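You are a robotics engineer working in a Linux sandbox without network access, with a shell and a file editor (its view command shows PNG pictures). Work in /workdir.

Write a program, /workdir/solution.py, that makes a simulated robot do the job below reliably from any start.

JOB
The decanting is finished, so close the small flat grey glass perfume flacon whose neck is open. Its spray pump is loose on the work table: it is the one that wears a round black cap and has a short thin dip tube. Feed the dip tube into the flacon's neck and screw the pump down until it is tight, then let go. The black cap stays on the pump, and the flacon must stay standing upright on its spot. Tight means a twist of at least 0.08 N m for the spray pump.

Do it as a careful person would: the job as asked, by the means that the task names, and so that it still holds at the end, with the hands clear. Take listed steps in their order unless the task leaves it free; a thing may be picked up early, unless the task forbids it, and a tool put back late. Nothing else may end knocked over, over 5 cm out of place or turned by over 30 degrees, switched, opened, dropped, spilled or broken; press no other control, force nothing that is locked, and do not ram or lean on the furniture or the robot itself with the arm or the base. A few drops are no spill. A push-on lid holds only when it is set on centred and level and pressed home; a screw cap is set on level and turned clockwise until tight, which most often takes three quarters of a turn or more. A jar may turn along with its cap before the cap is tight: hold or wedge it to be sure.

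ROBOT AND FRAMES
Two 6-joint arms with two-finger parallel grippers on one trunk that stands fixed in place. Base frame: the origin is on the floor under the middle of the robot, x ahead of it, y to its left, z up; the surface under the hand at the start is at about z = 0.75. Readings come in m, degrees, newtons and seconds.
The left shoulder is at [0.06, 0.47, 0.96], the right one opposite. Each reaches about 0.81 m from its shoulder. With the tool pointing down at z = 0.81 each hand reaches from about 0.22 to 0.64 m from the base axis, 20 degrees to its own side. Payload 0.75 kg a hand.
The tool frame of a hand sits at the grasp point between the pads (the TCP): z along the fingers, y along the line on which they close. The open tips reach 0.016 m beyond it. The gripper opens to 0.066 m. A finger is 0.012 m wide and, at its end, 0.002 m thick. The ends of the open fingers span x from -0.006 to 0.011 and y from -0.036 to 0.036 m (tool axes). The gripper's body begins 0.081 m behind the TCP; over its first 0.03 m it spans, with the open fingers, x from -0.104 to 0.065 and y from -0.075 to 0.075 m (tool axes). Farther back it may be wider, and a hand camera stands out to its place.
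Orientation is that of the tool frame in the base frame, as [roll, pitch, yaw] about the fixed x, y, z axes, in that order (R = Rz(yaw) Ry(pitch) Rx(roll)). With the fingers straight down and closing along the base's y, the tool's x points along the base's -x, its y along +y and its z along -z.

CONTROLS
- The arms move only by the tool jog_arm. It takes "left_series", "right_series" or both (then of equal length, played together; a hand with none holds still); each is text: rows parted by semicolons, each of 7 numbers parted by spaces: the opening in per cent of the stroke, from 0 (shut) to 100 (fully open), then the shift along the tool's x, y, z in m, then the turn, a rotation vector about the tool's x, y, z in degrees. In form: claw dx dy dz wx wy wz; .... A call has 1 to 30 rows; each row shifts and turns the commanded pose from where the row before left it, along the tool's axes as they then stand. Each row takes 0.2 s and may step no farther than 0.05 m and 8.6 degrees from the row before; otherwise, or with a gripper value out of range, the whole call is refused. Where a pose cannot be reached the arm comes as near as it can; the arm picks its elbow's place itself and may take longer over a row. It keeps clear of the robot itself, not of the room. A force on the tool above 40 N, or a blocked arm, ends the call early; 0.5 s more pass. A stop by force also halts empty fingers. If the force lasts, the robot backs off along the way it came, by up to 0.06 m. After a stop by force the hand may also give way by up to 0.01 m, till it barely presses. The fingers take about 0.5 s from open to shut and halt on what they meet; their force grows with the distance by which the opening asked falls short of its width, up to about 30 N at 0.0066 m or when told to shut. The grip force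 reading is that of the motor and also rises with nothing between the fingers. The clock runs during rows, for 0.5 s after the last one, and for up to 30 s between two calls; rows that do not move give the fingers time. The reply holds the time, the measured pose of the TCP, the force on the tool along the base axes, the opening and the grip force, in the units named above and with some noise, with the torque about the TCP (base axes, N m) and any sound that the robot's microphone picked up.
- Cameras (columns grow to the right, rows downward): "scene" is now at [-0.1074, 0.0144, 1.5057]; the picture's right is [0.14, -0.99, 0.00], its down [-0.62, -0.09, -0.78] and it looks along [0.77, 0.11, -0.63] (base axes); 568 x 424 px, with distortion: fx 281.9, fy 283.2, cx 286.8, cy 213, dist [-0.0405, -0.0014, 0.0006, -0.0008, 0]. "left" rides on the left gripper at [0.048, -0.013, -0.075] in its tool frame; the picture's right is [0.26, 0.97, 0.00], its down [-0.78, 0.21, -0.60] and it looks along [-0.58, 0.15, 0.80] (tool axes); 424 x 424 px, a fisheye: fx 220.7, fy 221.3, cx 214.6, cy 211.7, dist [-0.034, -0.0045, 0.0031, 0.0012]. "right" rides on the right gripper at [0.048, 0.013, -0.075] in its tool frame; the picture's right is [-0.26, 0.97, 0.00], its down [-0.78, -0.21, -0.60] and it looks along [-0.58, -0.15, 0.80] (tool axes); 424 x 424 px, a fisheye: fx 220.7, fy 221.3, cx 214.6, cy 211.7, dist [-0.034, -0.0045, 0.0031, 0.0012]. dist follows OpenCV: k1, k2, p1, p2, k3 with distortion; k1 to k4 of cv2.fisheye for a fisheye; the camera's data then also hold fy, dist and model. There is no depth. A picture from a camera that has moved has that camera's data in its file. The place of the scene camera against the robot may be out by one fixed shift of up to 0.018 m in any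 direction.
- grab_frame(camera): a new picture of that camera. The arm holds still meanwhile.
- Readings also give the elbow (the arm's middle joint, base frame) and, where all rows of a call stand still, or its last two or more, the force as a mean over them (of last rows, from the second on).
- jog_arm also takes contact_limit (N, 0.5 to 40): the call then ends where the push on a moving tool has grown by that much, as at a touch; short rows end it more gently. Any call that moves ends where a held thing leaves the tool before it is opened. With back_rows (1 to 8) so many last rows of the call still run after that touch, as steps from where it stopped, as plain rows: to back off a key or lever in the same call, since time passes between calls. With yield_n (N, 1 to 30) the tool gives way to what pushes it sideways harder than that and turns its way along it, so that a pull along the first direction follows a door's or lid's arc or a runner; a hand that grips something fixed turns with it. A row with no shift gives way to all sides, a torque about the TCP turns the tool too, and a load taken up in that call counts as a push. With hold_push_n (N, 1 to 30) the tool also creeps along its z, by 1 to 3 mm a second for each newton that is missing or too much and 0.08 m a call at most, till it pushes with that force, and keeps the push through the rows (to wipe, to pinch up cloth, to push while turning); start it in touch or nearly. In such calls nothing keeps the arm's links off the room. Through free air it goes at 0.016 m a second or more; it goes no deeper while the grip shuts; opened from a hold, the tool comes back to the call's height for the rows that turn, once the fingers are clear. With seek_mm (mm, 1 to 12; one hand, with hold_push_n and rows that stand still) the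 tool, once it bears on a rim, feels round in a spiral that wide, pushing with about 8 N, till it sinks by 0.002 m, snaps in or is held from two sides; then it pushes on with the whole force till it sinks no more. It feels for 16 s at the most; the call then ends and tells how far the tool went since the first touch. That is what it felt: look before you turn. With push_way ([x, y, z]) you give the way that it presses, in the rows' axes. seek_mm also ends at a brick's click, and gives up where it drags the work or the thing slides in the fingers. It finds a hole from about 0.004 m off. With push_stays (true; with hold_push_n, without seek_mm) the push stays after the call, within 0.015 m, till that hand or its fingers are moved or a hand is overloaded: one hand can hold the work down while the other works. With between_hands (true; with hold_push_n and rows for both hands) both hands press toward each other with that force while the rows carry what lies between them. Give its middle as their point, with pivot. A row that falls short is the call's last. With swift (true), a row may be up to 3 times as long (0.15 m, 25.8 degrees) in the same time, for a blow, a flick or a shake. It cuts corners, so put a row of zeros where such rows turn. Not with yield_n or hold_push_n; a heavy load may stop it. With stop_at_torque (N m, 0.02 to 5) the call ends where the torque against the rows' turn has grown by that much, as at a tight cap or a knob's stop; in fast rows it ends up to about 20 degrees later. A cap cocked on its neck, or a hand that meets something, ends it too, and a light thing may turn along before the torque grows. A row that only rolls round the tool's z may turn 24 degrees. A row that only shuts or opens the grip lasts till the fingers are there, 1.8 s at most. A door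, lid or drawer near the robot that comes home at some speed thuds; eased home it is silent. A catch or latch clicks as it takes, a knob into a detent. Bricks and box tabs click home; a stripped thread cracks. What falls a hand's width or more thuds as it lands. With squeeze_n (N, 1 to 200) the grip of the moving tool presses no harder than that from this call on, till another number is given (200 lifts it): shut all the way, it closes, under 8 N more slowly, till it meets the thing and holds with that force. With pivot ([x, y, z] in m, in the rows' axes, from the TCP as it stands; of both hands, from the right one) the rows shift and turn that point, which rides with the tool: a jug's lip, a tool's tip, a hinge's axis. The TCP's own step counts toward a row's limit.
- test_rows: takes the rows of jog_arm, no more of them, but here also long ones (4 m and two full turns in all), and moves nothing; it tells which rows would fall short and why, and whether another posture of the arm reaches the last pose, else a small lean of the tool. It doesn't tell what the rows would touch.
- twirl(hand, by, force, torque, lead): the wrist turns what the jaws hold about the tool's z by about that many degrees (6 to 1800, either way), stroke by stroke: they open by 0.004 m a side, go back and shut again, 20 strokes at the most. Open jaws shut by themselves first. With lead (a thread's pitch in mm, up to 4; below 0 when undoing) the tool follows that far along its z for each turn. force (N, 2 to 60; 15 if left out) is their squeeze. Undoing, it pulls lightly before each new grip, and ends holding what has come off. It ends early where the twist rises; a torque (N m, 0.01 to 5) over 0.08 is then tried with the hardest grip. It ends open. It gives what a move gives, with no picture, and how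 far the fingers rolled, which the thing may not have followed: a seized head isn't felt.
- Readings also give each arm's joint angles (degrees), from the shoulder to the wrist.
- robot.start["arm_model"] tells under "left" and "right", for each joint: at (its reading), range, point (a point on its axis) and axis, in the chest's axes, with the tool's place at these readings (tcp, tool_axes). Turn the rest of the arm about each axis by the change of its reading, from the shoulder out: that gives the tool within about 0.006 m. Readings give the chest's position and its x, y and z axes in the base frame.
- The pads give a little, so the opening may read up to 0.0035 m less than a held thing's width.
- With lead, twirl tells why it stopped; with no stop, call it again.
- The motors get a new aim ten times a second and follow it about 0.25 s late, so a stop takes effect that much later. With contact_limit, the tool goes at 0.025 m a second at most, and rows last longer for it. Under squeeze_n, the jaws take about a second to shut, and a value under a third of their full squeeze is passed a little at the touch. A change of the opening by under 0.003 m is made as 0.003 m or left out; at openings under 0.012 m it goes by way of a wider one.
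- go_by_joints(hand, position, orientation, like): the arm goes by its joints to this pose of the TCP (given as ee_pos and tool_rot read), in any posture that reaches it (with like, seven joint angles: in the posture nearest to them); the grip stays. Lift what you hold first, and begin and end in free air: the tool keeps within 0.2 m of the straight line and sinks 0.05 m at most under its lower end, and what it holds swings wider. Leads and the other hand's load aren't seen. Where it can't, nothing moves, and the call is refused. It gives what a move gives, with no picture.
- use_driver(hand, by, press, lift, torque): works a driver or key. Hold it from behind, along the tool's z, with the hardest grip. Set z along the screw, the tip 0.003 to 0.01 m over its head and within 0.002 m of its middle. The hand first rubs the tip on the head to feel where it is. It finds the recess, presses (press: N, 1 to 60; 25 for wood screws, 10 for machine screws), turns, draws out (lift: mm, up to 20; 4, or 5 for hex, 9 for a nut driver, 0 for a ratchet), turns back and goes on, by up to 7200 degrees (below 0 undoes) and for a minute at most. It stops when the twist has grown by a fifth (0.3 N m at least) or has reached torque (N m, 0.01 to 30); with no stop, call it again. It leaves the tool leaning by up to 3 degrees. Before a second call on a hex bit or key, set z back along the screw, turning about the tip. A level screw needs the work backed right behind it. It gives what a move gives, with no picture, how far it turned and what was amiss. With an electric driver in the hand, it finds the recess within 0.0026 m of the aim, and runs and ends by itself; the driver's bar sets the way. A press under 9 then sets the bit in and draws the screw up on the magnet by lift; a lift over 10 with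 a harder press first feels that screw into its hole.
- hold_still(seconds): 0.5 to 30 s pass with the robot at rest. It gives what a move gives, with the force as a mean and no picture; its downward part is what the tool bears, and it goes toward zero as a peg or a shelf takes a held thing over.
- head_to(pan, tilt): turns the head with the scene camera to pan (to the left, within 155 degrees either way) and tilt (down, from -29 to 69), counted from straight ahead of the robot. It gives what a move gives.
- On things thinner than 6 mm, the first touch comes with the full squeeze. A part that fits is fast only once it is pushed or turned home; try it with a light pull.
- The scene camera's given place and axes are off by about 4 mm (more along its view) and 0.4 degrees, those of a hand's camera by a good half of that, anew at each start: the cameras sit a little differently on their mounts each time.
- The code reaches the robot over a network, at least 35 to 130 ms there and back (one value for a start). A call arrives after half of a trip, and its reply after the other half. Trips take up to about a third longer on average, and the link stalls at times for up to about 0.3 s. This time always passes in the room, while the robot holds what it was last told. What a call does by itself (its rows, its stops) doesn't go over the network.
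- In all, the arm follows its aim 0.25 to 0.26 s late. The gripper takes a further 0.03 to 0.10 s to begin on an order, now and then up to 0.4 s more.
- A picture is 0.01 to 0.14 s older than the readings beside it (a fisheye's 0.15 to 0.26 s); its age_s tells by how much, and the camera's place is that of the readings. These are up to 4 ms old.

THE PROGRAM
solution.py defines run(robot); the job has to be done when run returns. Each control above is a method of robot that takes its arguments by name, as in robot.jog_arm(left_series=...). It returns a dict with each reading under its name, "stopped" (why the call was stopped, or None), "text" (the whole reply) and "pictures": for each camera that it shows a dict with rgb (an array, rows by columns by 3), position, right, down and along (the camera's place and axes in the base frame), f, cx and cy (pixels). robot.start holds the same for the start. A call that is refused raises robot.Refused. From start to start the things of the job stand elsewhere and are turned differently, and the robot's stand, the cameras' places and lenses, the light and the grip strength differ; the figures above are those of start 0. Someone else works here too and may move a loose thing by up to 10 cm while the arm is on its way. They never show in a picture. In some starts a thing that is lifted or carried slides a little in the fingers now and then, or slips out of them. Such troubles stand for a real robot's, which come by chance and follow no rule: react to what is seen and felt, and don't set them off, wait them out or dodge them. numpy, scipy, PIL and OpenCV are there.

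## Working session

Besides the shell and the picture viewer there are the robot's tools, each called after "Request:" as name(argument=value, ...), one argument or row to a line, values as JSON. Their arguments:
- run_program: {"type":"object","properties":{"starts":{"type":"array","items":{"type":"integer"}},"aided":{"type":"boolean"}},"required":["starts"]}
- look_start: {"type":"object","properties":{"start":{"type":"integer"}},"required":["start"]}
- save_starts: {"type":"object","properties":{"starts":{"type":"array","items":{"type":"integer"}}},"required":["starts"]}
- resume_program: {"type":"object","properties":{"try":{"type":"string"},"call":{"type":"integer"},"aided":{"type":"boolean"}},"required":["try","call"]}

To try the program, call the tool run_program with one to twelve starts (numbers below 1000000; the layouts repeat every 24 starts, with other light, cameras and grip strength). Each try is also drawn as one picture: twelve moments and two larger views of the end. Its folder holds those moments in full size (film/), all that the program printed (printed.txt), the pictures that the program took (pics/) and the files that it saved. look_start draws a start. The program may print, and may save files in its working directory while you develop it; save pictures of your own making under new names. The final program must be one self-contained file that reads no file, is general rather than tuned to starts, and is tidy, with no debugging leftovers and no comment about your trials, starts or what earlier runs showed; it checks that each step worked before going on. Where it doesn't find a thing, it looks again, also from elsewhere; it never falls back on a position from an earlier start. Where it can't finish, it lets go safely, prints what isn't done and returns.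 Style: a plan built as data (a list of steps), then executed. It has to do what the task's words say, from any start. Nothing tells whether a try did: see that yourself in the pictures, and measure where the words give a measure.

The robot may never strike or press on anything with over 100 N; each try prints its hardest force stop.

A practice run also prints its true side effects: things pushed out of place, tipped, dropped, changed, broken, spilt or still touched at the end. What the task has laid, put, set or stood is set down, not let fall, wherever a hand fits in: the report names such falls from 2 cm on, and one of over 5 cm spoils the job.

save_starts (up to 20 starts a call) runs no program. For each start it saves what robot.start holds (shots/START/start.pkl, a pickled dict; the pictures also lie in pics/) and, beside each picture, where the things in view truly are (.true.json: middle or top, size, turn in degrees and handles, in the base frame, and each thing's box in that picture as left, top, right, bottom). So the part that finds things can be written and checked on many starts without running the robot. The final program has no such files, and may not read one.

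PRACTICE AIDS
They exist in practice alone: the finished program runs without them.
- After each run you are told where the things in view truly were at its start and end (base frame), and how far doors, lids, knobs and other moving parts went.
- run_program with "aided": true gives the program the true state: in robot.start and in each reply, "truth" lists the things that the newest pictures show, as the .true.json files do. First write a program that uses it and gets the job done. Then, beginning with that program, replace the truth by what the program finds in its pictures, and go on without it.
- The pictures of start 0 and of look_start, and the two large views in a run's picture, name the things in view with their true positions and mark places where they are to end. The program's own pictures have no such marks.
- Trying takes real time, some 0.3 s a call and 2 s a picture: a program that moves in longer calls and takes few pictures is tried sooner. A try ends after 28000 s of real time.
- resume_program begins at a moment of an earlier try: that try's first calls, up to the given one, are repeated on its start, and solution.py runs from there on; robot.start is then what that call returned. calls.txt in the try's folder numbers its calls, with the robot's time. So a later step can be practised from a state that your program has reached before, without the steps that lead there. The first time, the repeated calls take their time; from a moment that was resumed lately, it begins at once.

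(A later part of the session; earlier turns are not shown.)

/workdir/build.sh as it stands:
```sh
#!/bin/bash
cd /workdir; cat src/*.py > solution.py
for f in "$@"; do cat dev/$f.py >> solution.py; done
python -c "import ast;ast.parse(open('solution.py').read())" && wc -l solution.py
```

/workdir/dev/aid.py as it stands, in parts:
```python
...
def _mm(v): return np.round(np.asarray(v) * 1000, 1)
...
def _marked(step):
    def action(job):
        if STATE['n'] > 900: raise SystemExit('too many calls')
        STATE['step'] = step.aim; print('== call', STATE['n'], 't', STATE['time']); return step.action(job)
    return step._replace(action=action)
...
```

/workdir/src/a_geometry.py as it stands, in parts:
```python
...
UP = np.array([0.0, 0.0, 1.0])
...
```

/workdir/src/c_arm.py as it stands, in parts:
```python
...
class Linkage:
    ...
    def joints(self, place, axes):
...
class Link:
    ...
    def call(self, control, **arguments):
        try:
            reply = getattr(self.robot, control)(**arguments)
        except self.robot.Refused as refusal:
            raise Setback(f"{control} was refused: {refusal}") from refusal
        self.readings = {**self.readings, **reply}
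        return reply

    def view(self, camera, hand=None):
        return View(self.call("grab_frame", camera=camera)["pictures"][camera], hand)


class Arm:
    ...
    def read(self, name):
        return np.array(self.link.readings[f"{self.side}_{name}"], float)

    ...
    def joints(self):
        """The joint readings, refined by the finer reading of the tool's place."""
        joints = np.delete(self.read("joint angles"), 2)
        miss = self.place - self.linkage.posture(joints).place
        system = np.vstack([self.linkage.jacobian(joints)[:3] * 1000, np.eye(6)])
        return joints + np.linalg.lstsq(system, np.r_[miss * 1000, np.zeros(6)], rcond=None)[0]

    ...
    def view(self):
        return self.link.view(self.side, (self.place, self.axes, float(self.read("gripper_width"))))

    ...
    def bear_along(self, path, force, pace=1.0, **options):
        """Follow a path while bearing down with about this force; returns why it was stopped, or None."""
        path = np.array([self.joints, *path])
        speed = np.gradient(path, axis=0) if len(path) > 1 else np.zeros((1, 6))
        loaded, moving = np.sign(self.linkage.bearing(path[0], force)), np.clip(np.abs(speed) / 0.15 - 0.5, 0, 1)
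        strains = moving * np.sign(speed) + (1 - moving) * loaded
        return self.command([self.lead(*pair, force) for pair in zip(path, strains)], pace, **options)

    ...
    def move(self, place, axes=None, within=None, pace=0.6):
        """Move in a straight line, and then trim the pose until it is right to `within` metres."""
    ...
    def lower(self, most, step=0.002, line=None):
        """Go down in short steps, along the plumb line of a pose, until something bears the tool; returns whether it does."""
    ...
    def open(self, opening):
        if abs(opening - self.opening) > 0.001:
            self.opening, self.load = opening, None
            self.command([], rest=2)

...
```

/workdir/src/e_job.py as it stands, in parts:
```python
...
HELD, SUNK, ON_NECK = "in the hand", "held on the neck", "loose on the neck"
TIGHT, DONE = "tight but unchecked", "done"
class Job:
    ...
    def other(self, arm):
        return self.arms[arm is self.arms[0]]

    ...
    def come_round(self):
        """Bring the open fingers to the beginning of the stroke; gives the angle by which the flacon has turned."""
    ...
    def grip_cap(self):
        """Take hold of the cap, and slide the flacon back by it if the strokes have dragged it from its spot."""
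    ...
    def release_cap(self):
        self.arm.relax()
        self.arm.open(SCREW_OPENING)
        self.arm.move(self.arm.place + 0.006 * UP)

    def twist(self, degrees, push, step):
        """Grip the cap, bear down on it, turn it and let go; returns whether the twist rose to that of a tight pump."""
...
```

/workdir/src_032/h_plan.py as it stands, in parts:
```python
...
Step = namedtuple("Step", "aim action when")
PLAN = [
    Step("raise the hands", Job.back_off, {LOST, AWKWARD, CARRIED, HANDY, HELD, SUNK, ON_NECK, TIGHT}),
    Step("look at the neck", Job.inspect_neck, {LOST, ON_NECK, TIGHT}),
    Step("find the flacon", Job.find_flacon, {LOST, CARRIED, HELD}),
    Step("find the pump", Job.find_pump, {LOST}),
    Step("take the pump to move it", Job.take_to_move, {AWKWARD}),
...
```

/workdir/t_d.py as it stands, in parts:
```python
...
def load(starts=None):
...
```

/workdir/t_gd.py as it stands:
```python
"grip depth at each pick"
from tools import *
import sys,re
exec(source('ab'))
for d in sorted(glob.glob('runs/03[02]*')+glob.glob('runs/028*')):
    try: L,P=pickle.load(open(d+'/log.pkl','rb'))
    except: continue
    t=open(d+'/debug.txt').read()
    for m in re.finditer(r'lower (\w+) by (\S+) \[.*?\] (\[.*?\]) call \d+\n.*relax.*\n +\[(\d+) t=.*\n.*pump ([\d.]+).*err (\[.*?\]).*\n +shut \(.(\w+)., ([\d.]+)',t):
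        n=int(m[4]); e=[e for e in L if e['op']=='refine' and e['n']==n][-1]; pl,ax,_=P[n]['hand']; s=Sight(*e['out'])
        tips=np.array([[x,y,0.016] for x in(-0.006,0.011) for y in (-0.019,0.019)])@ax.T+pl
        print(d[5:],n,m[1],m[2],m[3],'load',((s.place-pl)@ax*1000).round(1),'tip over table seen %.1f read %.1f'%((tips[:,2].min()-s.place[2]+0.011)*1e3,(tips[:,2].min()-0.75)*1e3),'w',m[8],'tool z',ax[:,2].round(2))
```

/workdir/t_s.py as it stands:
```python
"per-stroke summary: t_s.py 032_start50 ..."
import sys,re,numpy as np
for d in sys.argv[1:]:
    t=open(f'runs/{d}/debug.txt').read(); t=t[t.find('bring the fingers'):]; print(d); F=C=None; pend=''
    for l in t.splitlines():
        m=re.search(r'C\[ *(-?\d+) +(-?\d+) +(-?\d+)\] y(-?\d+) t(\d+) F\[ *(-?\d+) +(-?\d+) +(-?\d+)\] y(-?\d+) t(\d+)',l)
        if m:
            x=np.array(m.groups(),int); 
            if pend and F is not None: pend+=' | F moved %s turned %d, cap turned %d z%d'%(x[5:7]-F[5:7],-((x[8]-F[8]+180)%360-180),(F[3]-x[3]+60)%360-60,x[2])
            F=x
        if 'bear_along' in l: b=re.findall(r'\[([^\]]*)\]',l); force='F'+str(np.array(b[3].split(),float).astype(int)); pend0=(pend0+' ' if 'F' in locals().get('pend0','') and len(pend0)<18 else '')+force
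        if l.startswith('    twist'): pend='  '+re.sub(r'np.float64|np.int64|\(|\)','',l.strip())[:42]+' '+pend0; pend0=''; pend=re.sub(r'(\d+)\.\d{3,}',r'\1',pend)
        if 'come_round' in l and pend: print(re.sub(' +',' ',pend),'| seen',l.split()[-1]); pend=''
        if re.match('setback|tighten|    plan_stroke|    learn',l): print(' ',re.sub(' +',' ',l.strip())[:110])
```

```bash
cd /workdir && export OMP_NUM_THREADS=1 && python t_sum.py 033 | cut -c1-200; grep -h "TEST\|stop " runs/033_start50/debug.txt runs/033_start53/debug.txt | cut -c1-120; python t_s.py 033_start50 033_start53 | cut -c1-170; python t_gd.py | tail -1; grep -h "lower\|shut" runs/033_*/debug.txt | cut -c1-100 | head -12
```

```text
50  L2  OK  256 339s | all  6mm  -13° t0 | feed  1mm   -1° t0 probes 1 2 | screw  8mm  -12° t0 [('r', '150', 0)] ('766', 'False') 8 capz 810
53  L5  OK  265 350s | all  7mm -103° t3 | feed  1mm   -1° t3 probes 1 2 | screw  5mm -102° t0 [('r', '150', 0)] ('774', 'False') 8 capz 808
TEST loose 0.03 False followed -3.5664754261311487
TEST loose 0.05 False followed 4.790870803724687
TEST 24 0.05 False went 70 followed 4
TEST 14 0.05 False went 70 followed 4
TEST 7 0.05 False went 41 followed 7
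TEST loose 0.03 False followed -0.696846752938967
TEST loose 0.05 False followed 9.583301107568374
TEST 24 0.05 False went 71 followed 47
TEST 14 0.05 False went 71 followed 14
TEST 7 0.05 False went 41 followed 4
033_start50
  plan_stroke ('right', 150, array([ 0., -0., -1.]), array([ 0.71, -0.71, 0. ]))
  learn lean -3.7 tilt [2.6 2.4 0. ]
  learn lean -0.8 tilt [2.5 2.5 0. ]
  learn lean -0.6 tilt [2.5 2.4 0. ]
 twist 72, 22, 24 turned 71 False F[ 0 2 16] F[ 0 7 17] | F moved [ 1 -1] turned -3, cap turned 64 z811 | seen -3.6
 twist 72, 22, 24 turned 141 False F[ 6 8 17] F[-2 1 18] | F moved [-11 -1] turned 4, cap turned 55 z810 | seen 4.8
 twist 150, 20, 14 turned 288 False F[ 1 5 17] F[-6 0 16] | F moved [13 -1] turned 5, cap turned 141 z811 | seen 7.5
 twist 150, 20, 14 turned 437 False F[ 2 6 17] F[-7 -6 14] | F moved [2 0] turned 1, cap turned 150 z810 | seen 0.5
 twist 150, 20, 14 turned 585 False F[ 0 2 17] F[ 0 3 18] | F moved [1 0] turned 1, cap turned 150 z810 | seen -2.7
 twist 72, 24, 24 turned 655 False F[ 3 7 16] F[-1 3 18] | F moved [-1 -1] turned 1, cap turned 73 z810 | seen 4.1
 twist 72, 24, 14 turned 725 False F[-2 -2 13] F[-2 -1 21] | F moved [-8 0] turned 1, cap turned 57 z810 | seen 3.5
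 twist 42, 24, 7 turned 766 False F[ 4 7 17] F[ 5 10 18] | F moved [-1 -3] turned 2, cap turned 34 z810 | seen 6.7
033_start53
  plan_stroke ('right', 150, array([ 0., -0., -1.]), array([ 0.5 , -0.87, 0. ]))
  learn lean 1.0 tilt [-0.8 -0.5 0. ]
  learn lean -1.2 tilt [-0.1 -1.5 0. ]
  learn lean 1.5 tilt [-0.1 -1.6 0. ]
 twist 72, 22, 24 turned 72 False F[ 4 4 19] F[ 3 3 17] | F moved [ 1 -1] turned 1, cap turned 67 z811 | seen -0.7
 twist 72, 22, 24 turned 143 False F[ 2 2 19] F[ 6 6 22] | F moved [-2 3] turned 11, cap turned 57 z810 | seen 9.6
 twist 150, 20, 14 turned 292 False F[10 9 20] F[14 11 7] | F moved [-1 -3] turned 13, cap turned 144 z810 | seen 12.6
 twist 150, 20, 14 turned 442 False F[ 4 4 19] F[14 11 6] | F moved [-1 -4] turned 9, cap turned 148 z809 | seen 7.1
 twist 150, 20, 14 turned 592 False F[ 2 1 18] F[14 12 5] | F moved [1 0] turned 7, cap turned 148 z808 | seen 8.1
 twist 72, 24, 24 turned 662 False F[ 8 6 21] F[-15 -13 23] | F moved [3 1] turned 48, cap turned 70 z808 | seen 47.5
 twist 72, 24, 14 turned 733 False F[ 7 6 21] F[-6 -7 24] | F moved [2 0] turned 10, cap turned 58 z808 | seen 14.1
 twist 42, 24, 7 turned 774 False F[ 9 10 21] F[-10 -10 23] | F moved [2 2] turned 3, cap turned 30 z808 | seen 3.6
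032_start55 101 True 10.9 [ -9. -13.  13.] load [-5.9 -3.6 11.8] tip over table seen 7.4 read 7.4 w 0.0198 tool z [ 0.07  0.58 -0.81]
    lower True by 16.5 [471.5  22.5 767.1] [-14.  15.   9.] call 38
    shut ('left', 0.0202, array([0.4721, 0.0216, 0.7676]), array([ 10.9, -13.7,  -0.6]))
    lower True by 21.0 [420.5  32.5 767. ] [-12.  14.  10.] call 57
    lower True by 11.3 [427.4  21.6 770.5] [ -7. -10.   9.] call 80
    shut ('right', 0.0202, array([0.4279, 0.0218, 0.771 ]), array([-2.4, -3.8, -0.3]))
    lower False by 23.2 [304.9 -77.3 846.9] [-3. -2.  6.] call 114
    lower False by 18.2 [304.4 -77.1 828.7] [2. 0. 4.] call 126
    lower True by 7.6 [305.1 -75.9 821.1] [-6. -3. 10.] call 132
    shut ('right', 0.0204, array([ 0.2917, -0.0711,  0.8225]), array([-4.2, -6.2,  0.6]))
    shut ('right', 0.0207, array([ 0.291 , -0.0708,  0.8206]), array([-1.3, -2.6,  0.2]))
    shut ('right', 0.0203, array([ 0.281 , -0.0721,  0.821 ]), array([-5.2, -9.1, -0.6]))
    shut ('right', 0.0203, array([ 0.2949, -0.0722,  0.8214]), array([ 2.6,  5.5, -0.4]))
```

```bash
cd /workdir && cat > dev/exp6.py <<'E'

def roll(job, step, count, T, push=24, **options):
    arm = job.arm; job.grip_cap(); arm.bear_along([], push); q = arm.joints[5]; F = arm.read('ft_force').round(0)
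    r = job.link.call('jog_arm', **{arm.side + '_series': ';'.join(['0 0 0 0 0 0 %f' % step] * count)}, **({'stop_at_torque': T} if T else {}), **options)
    if r['stopped']: arm.aim = arm.joints
    else: arm.aim[5] += arm.linkage.sign * step * count
    went = arm.joints[5] - q; F2 = arm.read('ft_force').round(0); tq = arm.read('ft_torque')
    job.release_cap(); f = job.come_round(); t = STATE['truth']
    print('TEST step', step, 'T', T, options, bool(r['stopped']), 'went %.0f followed %.0f' % (went, f), F, F2, tq, 'C', _mm(t['C'][0]), t['C'][1:], 'F', t['F'][1:])
    return bool(r['stopped'])
def torque_test(job):
    for step, count, options in ((24, 3, {}), (24, 3, dict(swift=True)), (14, 5, {}), (6, 7, {})):
        for T in (0.05, 0.08, 0.11, 0.15, 0.2):
            if not roll(job, step, count, T, **options): break
    job.state = DONE
PLAN[:] = [s if s.aim != 'screw the pump down' else _marked(Step('test', torque_test, {ON_NECK})) for s in PLAN]
E
./build.sh aid exp6; tail -3 runs/033_start50/calls.txt runs/033_start53/calls.txt | cut -c1-150; grep -n "let go" -A3 runs/033_start5*/debug.txt | cut -c1-150
```

```text
1689 solution.py
runs/033_start50/debug.txt:327:let go
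runs/033_start50/debug.txt-328-== call 255 t 336.4
runs/033_start50/debug.txt-329-    move right to [286.7 -73.7 885. ] miss [-0.3 -2.7  0.2] F [ 0.  1. -9.] call 256
runs/033_start50/debug.txt-330-look at the closed flacon
--
runs/033_start53/debug.txt:337:let go
runs/033_start53/debug.txt-338-== call 264 t 347.2
runs/033_start53/debug.txt-339-    move right to [ 420.1 -119.1  885. ] miss [-1.2  0.1  0.5] F [ 1.  2. -8.] call 265
runs/033_start53/debug.txt-340-look at the closed flacontail: option used in invalid context -- 3
```

Request:
resume_program(
  try="033_start50",
  call=260,
  aided=true,
)

```text
start 50: the program ran to its end; ended at 475 s after 106 calls; force stops 0; side effects: none; picture: runs/034_start50/film.png
truly, at the start (base frame, m): small perfume flacon middle [0.291, -0.074, 0.776], turned -40.0 degrees; toner cap middle [0.601, -0.264, 0.918], turned 178.0 degrees; toner bottle middle [0.601, -0.264, 0.835], turned 178.0 degrees; flacon cap middle [0.579, -0.179, 0.764], turned 93.0 degrees; sample cap middle [0.633, -0.239, 0.815], turned 90.0 degrees; white-capped sample tube middle [0.633, -0.239, 0.781], turned 90.0 degrees; spray pump middle [0.451, 0.031, 0.76], turned -114.0 degrees; flacon cap middle [0.583, -0.071, 0.764], turned 84.0 degrees; round flacon cap middle [0.474, 0.02, 0.76], turned -114.0 degrees; green perfume flacon middle [0.631, -0.176, 0.764], turned 93.0 degrees; test tube middle [0.598, 0.092, 0.832], turned 90.0 degrees; test tube middle [0.6, 0.117, 0.832], turned 90.0 degrees; test tube middle [0.596, 0.067, 0.832], turned 90.0 degrees; test tube middle [0.602, 0.142, 0.832], turned 90.0 degrees; test tube middle [0.603, 0.167, 0.832], turned 90.0 degrees; black perfume flacon middle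 [0.636, -0.077, 0.764], turned 84.0 degrees
truly, at the end (base frame, m): small perfume flacon middle [0.287, -0.084, 0.776], turned -59.0 degrees; round flacon cap middle [0.287, -0.084, 0.81], turned 171.0 degrees; flacon cap middle [0.583, -0.071, 0.764], turned 84.0 degrees; large storage basket middle [0.476, 0.482, 0.83], turned 89.0 degrees; flacon cap middle [0.579, -0.179, 0.764], turned 93.0 degrees; test tube middle [0.596, 0.067, 0.832], turned 90.0 degrees; test tube middle [0.598, 0.092, 0.832], turned 90.0 degrees; black perfume flacon middle [0.636, -0.077, 0.764], turned 84.0 degrees; toner bottle middle [0.601, -0.264, 0.835], turned 178.0 degrees; dropper cap middle [0.647, 0.0, 0.806], turned 125.0 degrees; test tube middle [0.6, 0.117, 0.832], turned 90.0 degrees; green perfume flacon middle [0.631, -0.176, 0.764], turned 93.0 degrees; dropper bottle middle [0.647, 0.0, 0.785], turned 125.0 degrees; test tube rack middle [0.613, 0.104, 0.786], turned 86.0 degrees; toner cap middle [0.601, -0.264, 0.918], turned 178.0 degrees; sample cap middle [0.633, -0.239, 0.815], turned 90.0 degrees
done: the pump is tight on the flacon
```

```bash
cd /workdir && d=$(ls -d runs/* | tail -1); echo $d; grep -h "TEST\|setback\|Error\|Trace" $d/debug.txt | sed 's/  */ /g' | cut -c1-220; tail -3 $d/debug.txt | cut -c1-200
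```

```text
runs/034_start50
TEST step 24 T 0.05 {} True went 7 followed 5 [ 2. 4. 18.] [-0. -0. 3.] [ 0.04 -0.02 -0.08] C [287. -83. 810.] (28.0, 0) F (-54.0, 0)
TEST step 24 T 0.08 {} False went 71 followed 1 [-0. -3. 14.] [ 4. 7. 16.] [-0.42 -0.04 0.16] C [288. -82. 810.] (-36.0, 0) F (-53.0, 0)
TEST step 24 T 0.05 {'swift': True} False went 72 followed 4 [ 5. 8. 16.] [ 2. 0. 13.] [ 0.33 -0.28 0.05] C [288. -81. 810.] (-97.0, 0) F (-57.0, 0)
TEST step 14 T 0.05 {} False went 69 followed 0 [ 3. 5. 18.] [-1. -0. 11.] [ 0.35 -0.25 0.09] C [287. -82. 810.] (-157.0, 0) F (-58.0, 0)
TEST step 6 T 0.05 {} True went 7 followed -0 [ 2. 6. 14.] [-4. -5. 0.] [ 0.26 -0.25 -0.05] C [287. -82. 810.] (-156.0, 0) F (-56.0, 0)
TEST step 6 T 0.08 {} False went 41 followed 0 [ 1. 2. 14.] [-2. -5. 10.] [ 0.36 -0.22 0. ] C [287. -84. 810.] (171.0, 0) F (-59.0, 0)
    come_round 0.1
TEST step 6 T 0.08 {} False went 41 followed 0 [ 1.  2. 14.] [-2. -5. 10.] [ 0.36 -0.22  0.  ] C [287. -84. 810.] (171.0, 0) F (-59.0, 0)
done: the pump is tight on the flacon
```

Request:
resume_program(
  try="033_start53",
  call=269,
  aided=true,
)

```text
start 53: the program ran to its end; ended at 817 s after 375 calls; force stops 0; side effects: none; picture: runs/035_start53/film.png
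truly, at the start (base frame, m): small perfume flacon middle [0.419, -0.123, 0.776], turned -173.0 degrees; toner cap middle [0.651, -0.314, 0.918], turned 178.0 degrees; round flacon cap middle [0.524, -0.03, 0.76], turned -114.0 degrees; flacon cap middle [0.629, -0.229, 0.764], turned 93.0 degrees; toner bottle middle [0.651, -0.314, 0.835], turned 178.0 degrees; flacon cap middle [0.633, -0.121, 0.764], turned 84.0 degrees; test tube middle [0.648, 0.042, 0.832], turned 90.0 degrees; test tube middle [0.65, 0.067, 0.832], turned 90.0 degrees; test tube middle [0.646, 0.017, 0.832], turned 90.0 degrees; test tube middle [0.652, 0.092, 0.832], turned 90.0 degrees; test tube middle [0.653, 0.117, 0.832], turned 90.0 degrees; sample cap middle [0.683, -0.289, 0.815], turned 90.0 degrees; white-capped sample tube middle [0.683, -0.289, 0.781], turned 90.0 degrees; green perfume flacon middle [0.681, -0.226, 0.764], turned 93.0 degrees; dropper cap middle [0.696, -0.051, 0.806], turned 125.0 degrees; black perfume flacon middle [0.686, -0.127, 0.764], turned 84.0 degrees
truly, at the end (base frame, m): small perfume flacon middle [0.404, -0.135, 0.776], turned -80.0 degrees; round flacon cap middle [0.404, -0.135, 0.808], turned 112.0 degrees; flacon cap middle [0.633, -0.121, 0.764], turned 84.0 degrees; test tube middle [0.646, 0.017, 0.832], turned 90.0 degrees; black perfume flacon middle [0.686, -0.127, 0.764], turned 84.0 degrees; test tube middle [0.648, 0.042, 0.832], turned 90.0 degrees; dropper cap middle [0.696, -0.051, 0.806], turned 125.0 degrees; dropper bottle middle [0.696, -0.051, 0.785], turned 125.0 degrees; test tube middle [0.65, 0.067, 0.832], turned 90.0 degrees; toner bottle middle [0.651, -0.314, 0.835], turned 178.0 degrees; test tube rack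 middle [0.663, 0.054, 0.786], turned 86.0 degrees; wide sample cap middle [0.677, 0.04, 0.82], turned 90.0 degrees; gold-capped sample vial middle [0.677, 0.04, 0.787], turned 90.0 degrees; test tube middle [0.652, 0.092, 0.832], turned 90.0 degrees; toner cap middle [0.651, -0.314, 0.918], turned 178.0 degrees; dropper cap middle [0.716, -0.016, 0.804], turned 120.0 degrees
done: the pump is tight on the flacon
```

```bash
cd /workdir && d=$(ls -d runs/* | tail -1); echo $d; grep -h "TEST\|setback\|Error\|Trace" $d/debug.txt | sed 's/  */ /g' | cut -c1-220; grep -i "sound\|hear\|click\|crack" runs/033_*/debug.txt runs/034*/debug.txt | head -3 | cut -c1-200; python - <<'E'
import pickle
for d in ('033_start50','033_start53','032_start50'):
    L,P=pickle.load(open(f'runs/{d}/log.pkl','rb'))
    print([e['text'] for e in L if e['op']=='cmd'][-8][:300])
E
sed -n '/sink the pump/,/screw\|^test/p' runs/033_start50/debug.txt | grep -v "^      \|move" | cut -c1-160 | sed 's/  */ /g'
```

```text
runs/035_start53
TEST step 24 T 0.05 {} True went 2 followed 2 [10. 9. 26.] [-2. -3. 0.] [-0.21 0.25 -0.05] C [ 426. -129. 808.] (-151.0, 0) F (81.0, 0)
setback: the cap is not to be seen on the flacon
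TEST step 24 T 0.05 {} True went 49 followed 26 [ 7. 8. 21.] [4. 5. 2.] [-0.35 0.29 -0.02] C [ 413. -132. 808.] (118.0, 0) F (27.0, 0)
TEST step 24 T 0.08 {} True went 62 followed 30 [ 3. 3. 20.] [0. 0. 1.] [-0.04 0.01 -0.02] C [ 401. -133. 808.] (62.0, 0) F (-7.0, 0)
TEST step 24 T 0.11 {} True went 20 followed 20 [13. 13. 23.] [-3. -2. 1.] [-0.11 0.13 -0.02] C [ 413. -134. 808.] (46.0, 0) F (-25.0, 0)
TEST step 24 T 0.15 {} True went 38 followed 25 [10. 9. 21.] [4. 6. 2.] [-0.23 0.32 -0.12] C [ 402. -134. 808.] (11.0, 2) F (-51.0, 2)
setback: the cap is not to be seen on the flacon
TEST step 24 T 0.05 {} True went 4 followed -14 [ 5. 5. 23.] [3. 3. 0.] [-0.26 0.24 -0.01] C [ 415. -136. 808.] (-38.0, 0) F (-84.0, 0)
TEST step 24 T 0.08 {} True went 53 followed 33 [ 6. 7. 19.] [1. 0. 1.] [-0.18 0.15 -0.02] C [ 399. -134. 808.] (-86.0, 0) F (-119.0, 0)
TEST step 24 T 0.11 {} True went 49 followed 23 [13. 12. 22.] [1. 2. 1.] [-0.2 0.24 -0.03] C [ 402. -133. 808.] (-129.0, 0) F (-146.0, 0)
TEST step 24 T 0.15 {} False went 71 followed 43 [ 8. 7. 19.] [ 8. 2. 24.] [-0.05 0.37 0.18] C [ 395. -138. 808.] (157.0, 0) F (171.0, 0)
TEST step 24 T 0.05 {'swift': True} True went 16 followed 4 [ 7. 7. 20.] [-3. -2. 0.] [-0.18 0.25 0.04] C [ 406. -133. 808.] (148.0, 0) F (166.0, 0)
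TEST step 24 T 0.08 {'swift': True} True went 38 followed 31 [12. 12. 23.] [1. 2. 0.] [-0.23 0.35 -0.04] C [ 399. -135. 808.] (111.0, 0) F (136.0, 0)
TEST step 24 T 0.11 {'swift': True} True went 47 followed 45 [ 4. 4. 23.] [5. 6. 1.] [-0.25 0.27 -0.03] C [ 403. -133. 808.] (65.0, 0) F (95.0, 0)
TEST step 24 T 0.15 {'swift': True} True went 56 followed 36 [ 7. 6. 20.] [1. 0. 1.] [-0.11 0.17 -0.11] C [ 394. -133. 808.] (13.0, 0) F (58.0, 0)
TEST step 24 T 0.2 {'swift': True} False went 71 followed 34 [10. 10. 22.] [ 5. 1. 20.] [ 0.16 -0.1 0.25] C [ 400. -133. 808.] (-58.0, 0) F (23.0, 0)
TEST step 14 T 0.05 {} True went 32 followed 16 [11. 11. 20.] [ 0. 1. -0.] [-0.1 0.11 -0.01] C [ 406. -137. 808.] (-79.0, 0) F (9.0, 0)
TEST step 14 T 0.08 {} True went 22 followed 7 [12. 11. 20.] [2. 2. 1.] [-0.27 0.2 -0.05] C [ 404. -141. 808.] (-97.0, 0) F (0.0, 0)
TEST step 14 T 0.11 {} True went 32 followed 15 [ 8. 8. 22.] [-0. -1. 1.] [-0.02 -0.04 -0.05] C [ 403. -135. 808.] (-109.0, 0) F (-16.0, 0)
TEST step 14 T 0.15 {} True went 39 followed 10 [ 7. 7. 19.] [2. 1. 1.] [-0.1 0.23 -0.06] C [ 399. -137. 808.] (-145.0, 0) F (-28.0, 0)
TEST step 14 T 0.2 {} True went 41 followed 20 [ 9. 8. 20.] [ 0. -0. -0.] [-0.04 0.14 -0.05] C [ 398. -132. 808.] (-174.0, 1) F (-47.0, 1)
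TEST step 6 T 0.05 {} True went 8 followed 5 [ 9. 9. 20.] [2. 2. 1.] [-0.29 0.32 -0.05] C [ 406. -134. 808.] (-177.0, 0) F (-51.0, 0)
TEST step 6 T 0.08 {} True went 10 followed 6 [ 9. 9. 21.] [1. 1. 2.] [-0.21 0.25 -0.07] C [ 406. -136. 808.] (174.0, 0) F (-57.0, 0)
TEST step 6 T 0.11 {} True went 12 followed 5 [ 8. 9. 21.] [5. 5. 1.] [-0.17 0.16 -0.05] C [ 406. -138. 808.] (156.0, 0) F (-63.0, 0)
TEST step 6 T 0.15 {} True went 9 followed 0 [ 7. 7. 20.] [1. 0. 0.] [-0.11 0.07 -0.06] C [ 407. -139. 808.] (149.0, 0) F (-63.0, 0)
TEST step 6 T 0.2 {} True went 39 followed 21 [ 6. 6. 19.] [ 1. -0. 1.] [-0.26 0.22 -0.04] C [ 404. -135. 808.] (112.0, 0) F (-80.0, 0)
time: 332.0
left_ee_pos: [0.282, 0.3673, 1.0334]
left_tool_rot: [-179.9, 0.6, 155.4]
left_ft_force: [0.3, 0.1, 0.1]
left_ft_torque: [-0.01, -0.03, -0.04]
left_gripper_width: 0.066
left_grip_force: 0.1
time: 342.7
left_ee_pos: [0.2827, 0.3664, 1.0317]
left_tool_rot: [-179.1, 0.8, 155.5]
left_ft_force: [-0.2, -1.1, -0.1]
left_ft_torque: [0.02, 0.02, 0.02]
left_gripper_width: 0.044
left_grip_force: 0.
time: 302.8
left_ee_pos: [0.2846, 0.3696, 1.0284]
left_tool_rot: [-179.8, 0.8, 155.4]
left_ft_force: [1.1, 0.4, 0.0]
left_ft_torque: [0.02, 0.0, 0.0]
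left_gripper_width: 0.0658
left_grip_force: 0.1
le
sink the pump onto the neck
== call 114 t 151.9
 [115 t=152] right C[292 -74 836] y26 t0 F[291 -74 776] y-40 t0 P[292 -74 811] y26 t0
 [116 t=152] left C[292 -74 836] y26 t0 F[291 -74 776] y-40 t0 P[292 -74 811] y26 t0
 sight_mouth way [ 0.2 -0.2 -34.1] tube [ 0.006 -0.015 -1. ] TRUE [ -1. 0. -34.] [ 0. 0. -1.] t0 ERR [ 1.2 -0.2 -0.1]
 lower False by 18.2 [304.4 -77.1 828.7] [2. 0. 4.] call 126
 lower True by 7.6 [305.1 -75.9 821.1] [-6. -3. 10.] call 132
 [133 t=168] right C[291 -73 811] y26 t1 F[291 -73 776] y-41 t0
 [134 t=168] left C[292 -73 811] y26 t1 F[291 -73 776] y-41 t0
 sight_mouth way [ 0.8 -0.9 -8.3] tube [ 0.008 -0.008 -1. ]
leave the pump on the neck
== call 134 t 168.2
 relax [305.1 -75.9 821.1] [-6. -3. 10.] -> [305.3 -75.8 821.3] [-4. -2. -1.] strain [-0.6 0. -0.5 -0.5 -0.7 -2.1] call 135
bring the fingers round the cap
== call 138 t 173.7
 plan_stroke ('right', 150, array([ 0., -0., -1.]), array([ 0.71, -0.71, 0. ]))
 [142 t=184] right C[292 -72 811] y26 t0 F[292 -72 776] y-41 t0
 capped True cap 0.46 body 0.47
 [144 t=186] right C[292 -72 811] y26 t0 F[292 -72 776] y-41 t0
 capped True cap 0.56 body 0.46
 [148 t=190] right C[292 -72 811] y26 t0 F[292 -72 776] y-41 t0
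 capped True cap 0.58 body 0.53
 learn lean -3.7 tilt [2.6 2.4 0. ]
 [151 t=195] right C[292 -72 811] y26 t0 F[292 -72 776] y-41 t0
 capped True cap 0.62 body 0.51
 learn lean -0.8 tilt [2.5 2.5 0. ]
 [154 t=201] right C[292 -72 811] y26 t0 F[292 -72 776] y-41 t0
 capped True cap 0.64 body 0.51
 learn lean -0.6 tilt [2.5 2.4 0. ]
 [157 t=204] right C[292 -72 811] y26 t0 F[292 -72 776] y-41 t0
 capped True cap 0.66 body 0.50
 come_round -0.6
test
```

```bash
cd /workdir && cat > dev/exp7.py <<'E'

def peek(job, what):
    job.other(job.arm).view(); job.arm.view(); t = STATE['truth']
    print('TEST', what, 'tool', _mm(job.arm.place), job.arm.read('ft_force').round(0), {k: (_mm(v[0]).astype(int).tolist(), v[1], v[2]) for k, v in t.items()})
def torque_test(job):
    arm = job.arm; job.grip_cap(); peek(job, 'gripped'); start = arm.place
    for h in (0.004, 0.008, 0.014):
        arm.move(start + h * UP); peek(job, 'lifted')
    arm.lower(0.02); peek(job, 'down'); job.release_cap(); job.come_round(); peek(job, 'released')
    for _ in range(4):
        job.twist(150, 18, 14); job.come_round(); peek(job, 'twisted')
    job.state = DONE
PLAN[:] = [s if s.aim != 'screw the pump down' else _marked(Step('test', torque_test, {ON_NECK})) for s in PLAN]
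E
./build.sh aid exp7
```

```text
1686 solution.py
```

Request:
resume_program(
  try="033_start50",
  call=260,
  aided=true,
)

```text
start 50: the program ran to its end; ended at 832 s after 328 calls; force stops 2, the hardest at 46 N; side effects: spare sample tipped; spare sample tipped; spare sample tipped; basket right was pushed out of place; spare sample was pushed out of place; spare sample was pushed out of place; picture: runs/036_start50/film.png
truly, at the start (base frame, m): small perfume flacon middle [0.291, -0.074, 0.776], turned -40.0 degrees; toner cap middle [0.601, -0.264, 0.918], turned 178.0 degrees; toner bottle middle [0.601, -0.264, 0.835], turned 178.0 degrees; flacon cap middle [0.579, -0.179, 0.764], turned 93.0 degrees; sample cap middle [0.633, -0.239, 0.815], turned 90.0 degrees; white-capped sample tube middle [0.633, -0.239, 0.781], turned 90.0 degrees; spray pump middle [0.451, 0.031, 0.76], turned -114.0 degrees; flacon cap middle [0.583, -0.071, 0.764], turned 84.0 degrees; round flacon cap middle [0.474, 0.02, 0.76], turned -114.0 degrees; green perfume flacon middle [0.631, -0.176, 0.764], turned 93.0 degrees; test tube middle [0.598, 0.092, 0.832], turned 90.0 degrees; test tube middle [0.6, 0.117, 0.832], turned 90.0 degrees; test tube middle [0.596, 0.067, 0.832], turned 90.0 degrees; test tube middle [0.602, 0.142, 0.832], turned 90.0 degrees; test tube middle [0.603, 0.167, 0.832], turned 90.0 degrees; black perfume flacon middle [0.636, -0.077, 0.764], turned 84.0 degrees
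truly, at the end (base frame, m): small perfume flacon middle [0.288, -0.091, 0.776], turned 174.0 degrees; lettered box lid middle [0.472, -0.504, 0.778], turned 91.0 degrees; toner cap middle [0.601, -0.264, 0.918], turned 178.0 degrees; large storage basket middle [0.415, 0.115, 0.83], turned 83.0 degrees; flat gift box middle [0.472, -0.504, 0.77], turned 91.0 degrees; round flacon cap middle [0.288, -0.091, 0.81], turned 152.0 degrees; toner bottle middle [0.601, -0.264, 0.835], turned 178.0 degrees; yellow-capped sample tube middle [0.477, 0.163, 0.76], turned 154.0 degrees; slim glass vial middle [0.63, 0.346, 0.819], turned 88.0 degrees; slim glass vial middle [0.631, 0.365, 0.819], turned 88.0 degrees; slim glass vial middle [0.633, 0.383, 0.819], turned 88.0 degrees; slim glass vial middle [0.635, 0.402, 0.819], turned 88.0 degrees; slim glass vial middle [0.637, 0.421, 0.819], turned 88.0 degrees; slim glass vial middle [0.636, 0.44, 0.819], turned 88.0 degrees; test tube middle [0.603, 0.167, 0.832], turned 90.0 degrees; slim glass vial middle [0.636, 0.459, 0.819], turned 88.0 degrees
truly, parts that move: silver button slides from 0 (shut) to 3 (open) mm: -0 at the start, -0 to -0 on the way, -0 at the end
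not done: the pump is loose on the neck
```

```bash
cd /workdir && d=$(ls -d runs/* | tail -1); echo $d; grep -h "TEST\|setback\|Error\|Trace" $d/debug.txt | sed 's/  */ /g' | cut -c1-220
```

```text
runs/036_start50
TEST gripped tool [285.2 -78.5 819.4] [0. 0. 0.] {'F': ([289, -79, 776], -53.0, 1), 'C': ([289, -79, 810], 22.0, 1)}
TEST lifted tool [285.3 -78. 821.5] [-2. -4. -7.] {'F': ([289, -79, 776], -53.0, 1), 'C': ([289, -78, 813], 21.0, 1)}
TEST lifted tool [286.3 -78.6 825.2] [ -1. 1. -10.] {'F': ([289, -79, 776], -53.0, 1), 'C': ([290, -79, 816], 21.0, 1)}
TEST lifted tool [286.4 -76.2 837.2] [ 4. 5. -8.] {'F': ([289, -79, 776], -53.0, 1), 'C': ([290, -77, 828], 21.0, 1)}
TEST down tool [285.8 -76. 816.8] [-0. 2. 11.] {'F': ([290, -78, 776], -53.0, 0), 'C': ([290, -76, 819], 30.0, 2)}
TEST released tool [285. -76.8 818.7] [10. 14. -6.] {'F': ([290, -78, 776], -53.0, 0), 'C': ([290, -76, 819], 30.0, 3)}
TEST twisted tool [287.9 -73.7 832. ] [-1. -1. -8.] {'F': ([284, -84, 776], -61.0, 0), 'C': ([284, -84, 810], -117.0, 0)}
TEST twisted tool [286.8 -79.5 824.3] [ 1. 1. -8.] {'F': ([288, -82, 776], -63.0, 0), 'C': ([288, -82, 810], 170.0, 0)}
TEST twisted tool [287. -79.9 826.6] [ 4. 7. -7.] {'F': ([289, -82, 776], -63.0, 0), 'C': ([289, -82, 810], 37.0, 0)}
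setback: the cap is not to be seen on the flacon
TEST gripped tool [285.3 -78.9 818.3] [5. 9. 0.] {'F': ([289, -79, 776], -115.0, 0), 'C': ([289, -79, 810], -85.0, 0)}
TEST lifted tool [285.1 -79.8 819.4] [ 0. 1. -10.] {'F': ([289, -80, 777], -115.0, 1), 'C': ([289, -80, 811], -85.0, 1)}
TEST lifted tool [285.4 -78.3 826.8] [ 0. 2. -11.] {'F': ([289, -79, 785], -116.0, 1), 'C': ([290, -79, 818], -85.0, 1)}
TEST lifted tool [286.2 -78.6 833.8] [ 2. 6. -9.] {'F': ([290, -79, 792], -116.0, 0), 'C': ([290, -79, 826], -85.0, 0)}
TEST down tool [287. -77.4 818. ] [ 0. 2. 11.] {'F': ([291, -77, 776], -116.0, 0), 'C': ([291, -78, 810], -85.0, 0)}
TEST released tool [285.8 -77.5 824.4] [ -6. -12. 3.] {'F': ([290, -79, 776], -116.0, 0), 'C': ([290, -79, 810], -85.0, 0)}
setback: the cap is not to be seen on the flacon
setback: the cap is not to be seen on the flacon
setback: something holds the left arm back
setback: the flacon is not to be seen on the table
setback: the flacon is not to be seen on the table
setback: the flacon is not to be seen on the table
setback: the flacon is not to be seen on the table
setback: the right arm was stopped: stopped in row 5 (right hand): the force on the tool passed its limit at 44 N (the readings are from after the stop); the commanded pose is now the measured one
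setback: the right arm was stopped: stopped in row 4 (right hand): the force on the tool passed its limit at 46 N (the readings are from after the stop); the commanded pose is now the measured one
```

```bash
cd /workdir && export OMP_NUM_THREADS=1 && grep -n "TEST\|setback\|^ *\[\|^[a-z]" runs/036_start50/debug.txt | sed 's/  */ /g' | cut -c1-130 | sed -n 8,130p
```

```text
15: [5 t=360] right C[288 -79 810] y22 t0 F[288 -79 776] y-53 t0
20: [9 t=365] right C[288 -79 810] y22 t0 F[288 -79 776] y-53 t0
26: [15 t=371] right C[288 -79 810] y22 t0 F[288 -79 776] y-53 t0
32: [17 t=375] right C[288 -79 810] y22 t0 F[288 -79 776] y-53 t0
38: [22 t=383] right C[288 -79 810] y22 t0 F[288 -79 776] y-53 t0
44: [25 t=386] right C[288 -79 810] y22 t0 F[288 -79 776] y-53 t0
49:test
54: [33 t=394] left C[289 -79 810] y22 t1 F[289 -79 776] y-53 t1
55: [34 t=394] right C[289 -79 810] y22 t1 F[289 -79 776] y-53 t1
56:TEST gripped tool [285.2 -78.5 819.4] [0. 0. 0.] {'F': ([289, -79, 776], -53.0, 1), 'C': ([289, -79, 810], 22.0, 1)}
58: [36 t=395] left C[289 -78 813] y21 t1 F[289 -79 776] y-53 t1
59: [37 t=395] right C[289 -78 813] y21 t1 F[289 -79 776] y-53 t1
60:TEST lifted tool [285.3 -78. 821.5] [-2. -4. -7.] {'F': ([289, -79, 776], -53.0, 1), 'C': ([289, -78, 813], 21.0, 1)}
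62: [39 t=396] left C[290 -79 816] y21 t1 F[289 -79 776] y-53 t1
63: [40 t=396] right C[290 -79 816] y21 t1 F[289 -79 776] y-53 t1
64:TEST lifted tool [286.3 -78.6 825.2] [ -1. 1. -10.] {'F': ([289, -79, 776], -53.0, 1), 'C': ([290, -79, 816], 21.0, 1)}
66: [42 t=398] left C[290 -77 828] y21 t1 F[289 -79 776] y-53 t1
67: [43 t=398] right C[290 -77 828] y21 t1 F[289 -79 776] y-53 t1
68:TEST lifted tool [286.4 -76.2 837.2] [ 4. 5. -8.] {'F': ([289, -79, 776], -53.0, 1), 'C': ([290, -77, 828], 21.0, 1)}
70: [56 t=409] left C[290 -76 819] y30 t2 F[290 -78 776] y-53 t0
71: [57 t=409] right C[290 -76 819] y30 t2 F[290 -78 776] y-53 t0
72:TEST down tool [285.8 -76. 816.8] [-0. 2. 11.] {'F': ([290, -78, 776], -53.0, 0), 'C': ([290, -76, 819], 30.0, 2)}
76: [62 t=414] right C[290 -76 819] y30 t3 F[290 -78 776] y-53 t0
81: [63 t=414] left C[290 -76 819] y30 t3 F[290 -78 776] y-53 t0
82: [64 t=414] right C[290 -76 819] y30 t3 F[290 -78 776] y-53 t0
83:TEST released tool [285. -76.8 818.7] [10. 14. -6.] {'F': ([290, -78, 776], -53.0, 0), 'C': ([290, -76, 819], 30.0, 3)}
93: [76 t=432] right C[284 -84 810] y-117 t0 F[284 -84 776] y-61 t0
98: [77 t=432] left C[284 -84 810] y-117 t0 F[284 -84 776] y-61 t0
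99: [78 t=432] right C[284 -84 810] y-117 t0 F[284 -84 776] y-61 t0
100:TEST twisted tool [287.9 -73.7 832. ] [-1. -1. -8.] {'F': ([284, -84, 776], -61.0, 0), 'C': ([284, -84, 810], -117.0, 0)}
106: [85] stop stopped in row 8 (right hand): the torque grew by the amount asked; the commanded pose is now the measured one None
112: [90 t=449] right C[288 -82 810] y170 t0 F[288 -82 776] y-63 t0
117: [91 t=449] left C[288 -82 810] y170 t0 F[288 -82 776] y-63 t0
118: [92 t=449] right C[288 -82 810] y170 t0 F[288 -82 776] y-63 t0
119:TEST twisted tool [286.8 -79.5 824.3] [ 1. 1. -8.] {'F': ([288, -82, 776], -63.0, 0), 'C': ([288, -82, 810], 170.0, 0)}
129: [104 t=468] right C[289 -82 810] y37 t0 F[289 -82 776] y-63 t0
134: [105 t=468] left C[289 -82 810] y37 t0 F[289 -82 776] y-63 t0
135: [106 t=468] right C[289 -82 810] y37 t0 F[289 -82 776] y-63 t0
136:TEST twisted tool [287. -79.9 826.6] [ 4. 7. -7.] {'F': ([289, -82, 776], -63.0, 0), 'C': ([289, -82, 810], 37.0, 0)}
146: [119 t=488] right C[288 -81 810] y-84 t0 F[288 -80 776] y-115 t0
150:setback: the cap is not to be seen on the flacon
151:raise the hands
154:look at the neck
156: [123 t=493] right C[288 -81 810] y-84 t0 F[288 -80 776] y-115 t0
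160:bring the fingers round the cap
163: [125 t=496] right C[288 -81 810] y-84 t0 F[288 -80 776] y-115 t0
168: [128 t=499] right C[288 -81 810] y-84 t0 F[288 -80 776] y-115 t0
174: [132 t=503] right C[288 -81 810] y-84 t0 F[288 -80 776] y-115 t0
180: [134 t=506] right C[288 -81 810] y-84 t0 F[288 -80 776] y-115 t0
186: [136 t=511] right C[288 -81 810] y-84 t0 F[288 -80 776] y-115 t0
192: [139 t=514] right C[288 -81 810] y-84 t0 F[288 -80 776] y-115 t0
197:test
202: [143 t=518] left C[289 -79 810] y-85 t0 F[289 -79 776] y-115 t0
203: [144 t=518] right C[289 -79 810] y-85 t0 F[289 -79 776] y-115 t0
204:TEST gripped tool [285.3 -78.9 818.3] [5. 9. 0.] {'F': ([289, -79, 776], -115.0, 0), 'C': ([289, -79, 810], -85.0, 0)}
206: [146 t=519] left C[289 -80 811] y-85 t1 F[289 -80 777] y-115 t1
207: [147 t=519] right C[289 -80 811] y-85 t1 F[289 -80 777] y-115 t1
208:TEST lifted tool [285.1 -79.8 819.4] [ 0. 1. -10.] {'F': ([289, -80, 777], -115.0, 1), 'C': ([289, -80, 811], -85.0, 1)}
210: [149 t=520] left C[290 -79 818] y-85 t1 F[289 -79 784] y-116 t1
211: [150 t=520] right C[290 -79 818] y-85 t1 F[289 -79 785] y-116 t1
212:TEST lifted tool [285.4 -78.3 826.8] [ 0. 2. -11.] {'F': ([289, -79, 785], -116.0, 1), 'C': ([290, -79, 818], -85.0, 1)}
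214: [152 t=521] left C[290 -79 825] y-85 t0 F[290 -79 792] y-116 t0
215: [153 t=521] right C[290 -79 826] y-85 t0 F[290 -79 792] y-116 t0
216:TEST lifted tool [286.2 -78.6 833.8] [ 2. 6. -9.] {'F': ([290, -79, 792], -116.0, 0), 'C': ([290, -79, 826], -85.0, 0)}
218: [164 t=531] left C[291 -78 810] y-85 t0 F[291 -77 776] y-116 t0
219: [165 t=531] right C[291 -78 810] y-85 t0 F[291 -77 776] y-116 t0
220:TEST down tool [287. -77.4 818. ] [ 0. 2. 11.] {'F': ([291, -77, 776], -116.0, 0), 'C': ([291, -78, 810], -85.0, 0)}
224: [170 t=535] right C[290 -79 810] y-85 t0 F[290 -79 776] y-116 t0
229: [171 t=535] left C[290 -79 810] y-85 t0 F[290 -79 776] y-116 t0
230: [172 t=535] right C[290 -79 810] y-85 t0 F[290 -79 776] y-116 t0
231:TEST released tool [285.8 -77.5 824.4] [ -6. -12. 3.] {'F': ([290, -79, 776], -116.0, 0), 'C': ([290, -79, 810], -85.0, 0)}
241: [182 t=552] right C[288 -91 810] y152 t0 F[288 -91 776] y174 t0
245:setback: the cap is not to be seen on the flacon
246:raise the hands
249:look at the neck
251: [186 t=558] right C[288 -91 810] y152 t0 F[288 -91 776] y174 t0
255:bring the fingers round the cap
258: [188 t=561] right C[288 -91 810] y152 t0 F[288 -91 776] y174 t0
262:setback: the cap is not to be seen on the flacon
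263:raise the hands
265:look at the neck
267:setback: something holds the left arm back
268:raise the hands
271:look at the neck
273: [193 t=572] left C[288 -91 810] y152 t0 F[288 -91 776] y174 t0
277:find the flacon
279: [196 t=577] scene C[288 -91 810] y152 t0 F[288 -91 776] y174 t0
281: [198 t=580] right C[288 -91 810] y152 t0 F[288 -91 776] y174 t0
283: [200 t=584] right F[288 -91 776] y174 t0
285: [202 t=587] right C[288 -91 810] y152 t0 F[288 -91 776] y174 t0
287: [205 t=594] left C[288 -91 810] y152 t0 F[288 -91 776] y174 t0
289: [208 t=600] right C[288 -91 810] y152 t0 F[288 -91 776] y174 t0
291: [210 t=605] right C[288 -91 810] y152 t0 F[288 -91 776] y174 t0
293: [213 t=613] left F[288 -91 776] y174 t0
295: [216 t=619] right C[288 -91 810] y152 t0 F[288 -91 776] y174 t0
297:setback: the flacon is not to be seen on the table
298:raise the hands
300:look at the neck
302: [219 t=626] left C[288 -91 810] y152 t0 F[288 -91 776] y174 t0
306:find the flacon
308: [222 t=632] scene C[288 -91 810] y152 t0 F[288 -91 776] y174 t0
310: [224 t=635] right C[288 -91 810] y152 t0 F[288 -91 776] y174 t0
312: [226 t=638] right C[288 -91 810] y152 t0 F[288 -91 776] y174 t0
314: [229 t=645] left C[288 -91 810] y152 t0 F[288 -91 776] y174 t0
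316: [232 t=650] right C[288 -91 810] y152 t0 F[288 -91 776] y174 t0
318: [234 t=656] right C[288 -91 810] y152 t0 F[288 -91 776] y174 t0
320: [237 t=664] left F[288 -91 776] y174 t0
322: [240 t=670] right C[288 -91 810] y152 t0 F[288 -91 776] y174 t0
324:setback: the flacon is not to be seen on the table
325:raise the hands
327:look at the neck
329: [243 t=677] left C[288 -91 810] y152 t0 F[288 -91 776] y174 t0
333:find the flacon
335: [246 t=683] scene C[288 -91 810] y152 t0 F[288 -91 776] y174 t0
337: [248 t=686] right C[288 -91 810] y152 t0 F[288 -91 776] y174 t0
339: [250 t=690] right F[288 -91 776] y174 t0
341: [252 t=693] right C[288 -91 810] y152 t0 F[288 -91 776] y174 t0
343: [255 t=700] left C[288 -91 810] y152 t0 F[288 -91 776] y174 t0
345: [258 t=705] right C[288 -91 810] y152 t0 F[288 -91 776] y174 t0
347: [260 t=710] right C[288 -91 810] y152 t0 F[288 -91 776] y174 t0
349: [263 t=719] left F[288 -91 776] y174 t0
351: [266 t=725] right C[288 -91 810] y152 t0 F[288 -91 776] y174 t0
353:setback: the flacon is not to be seen on the table
```

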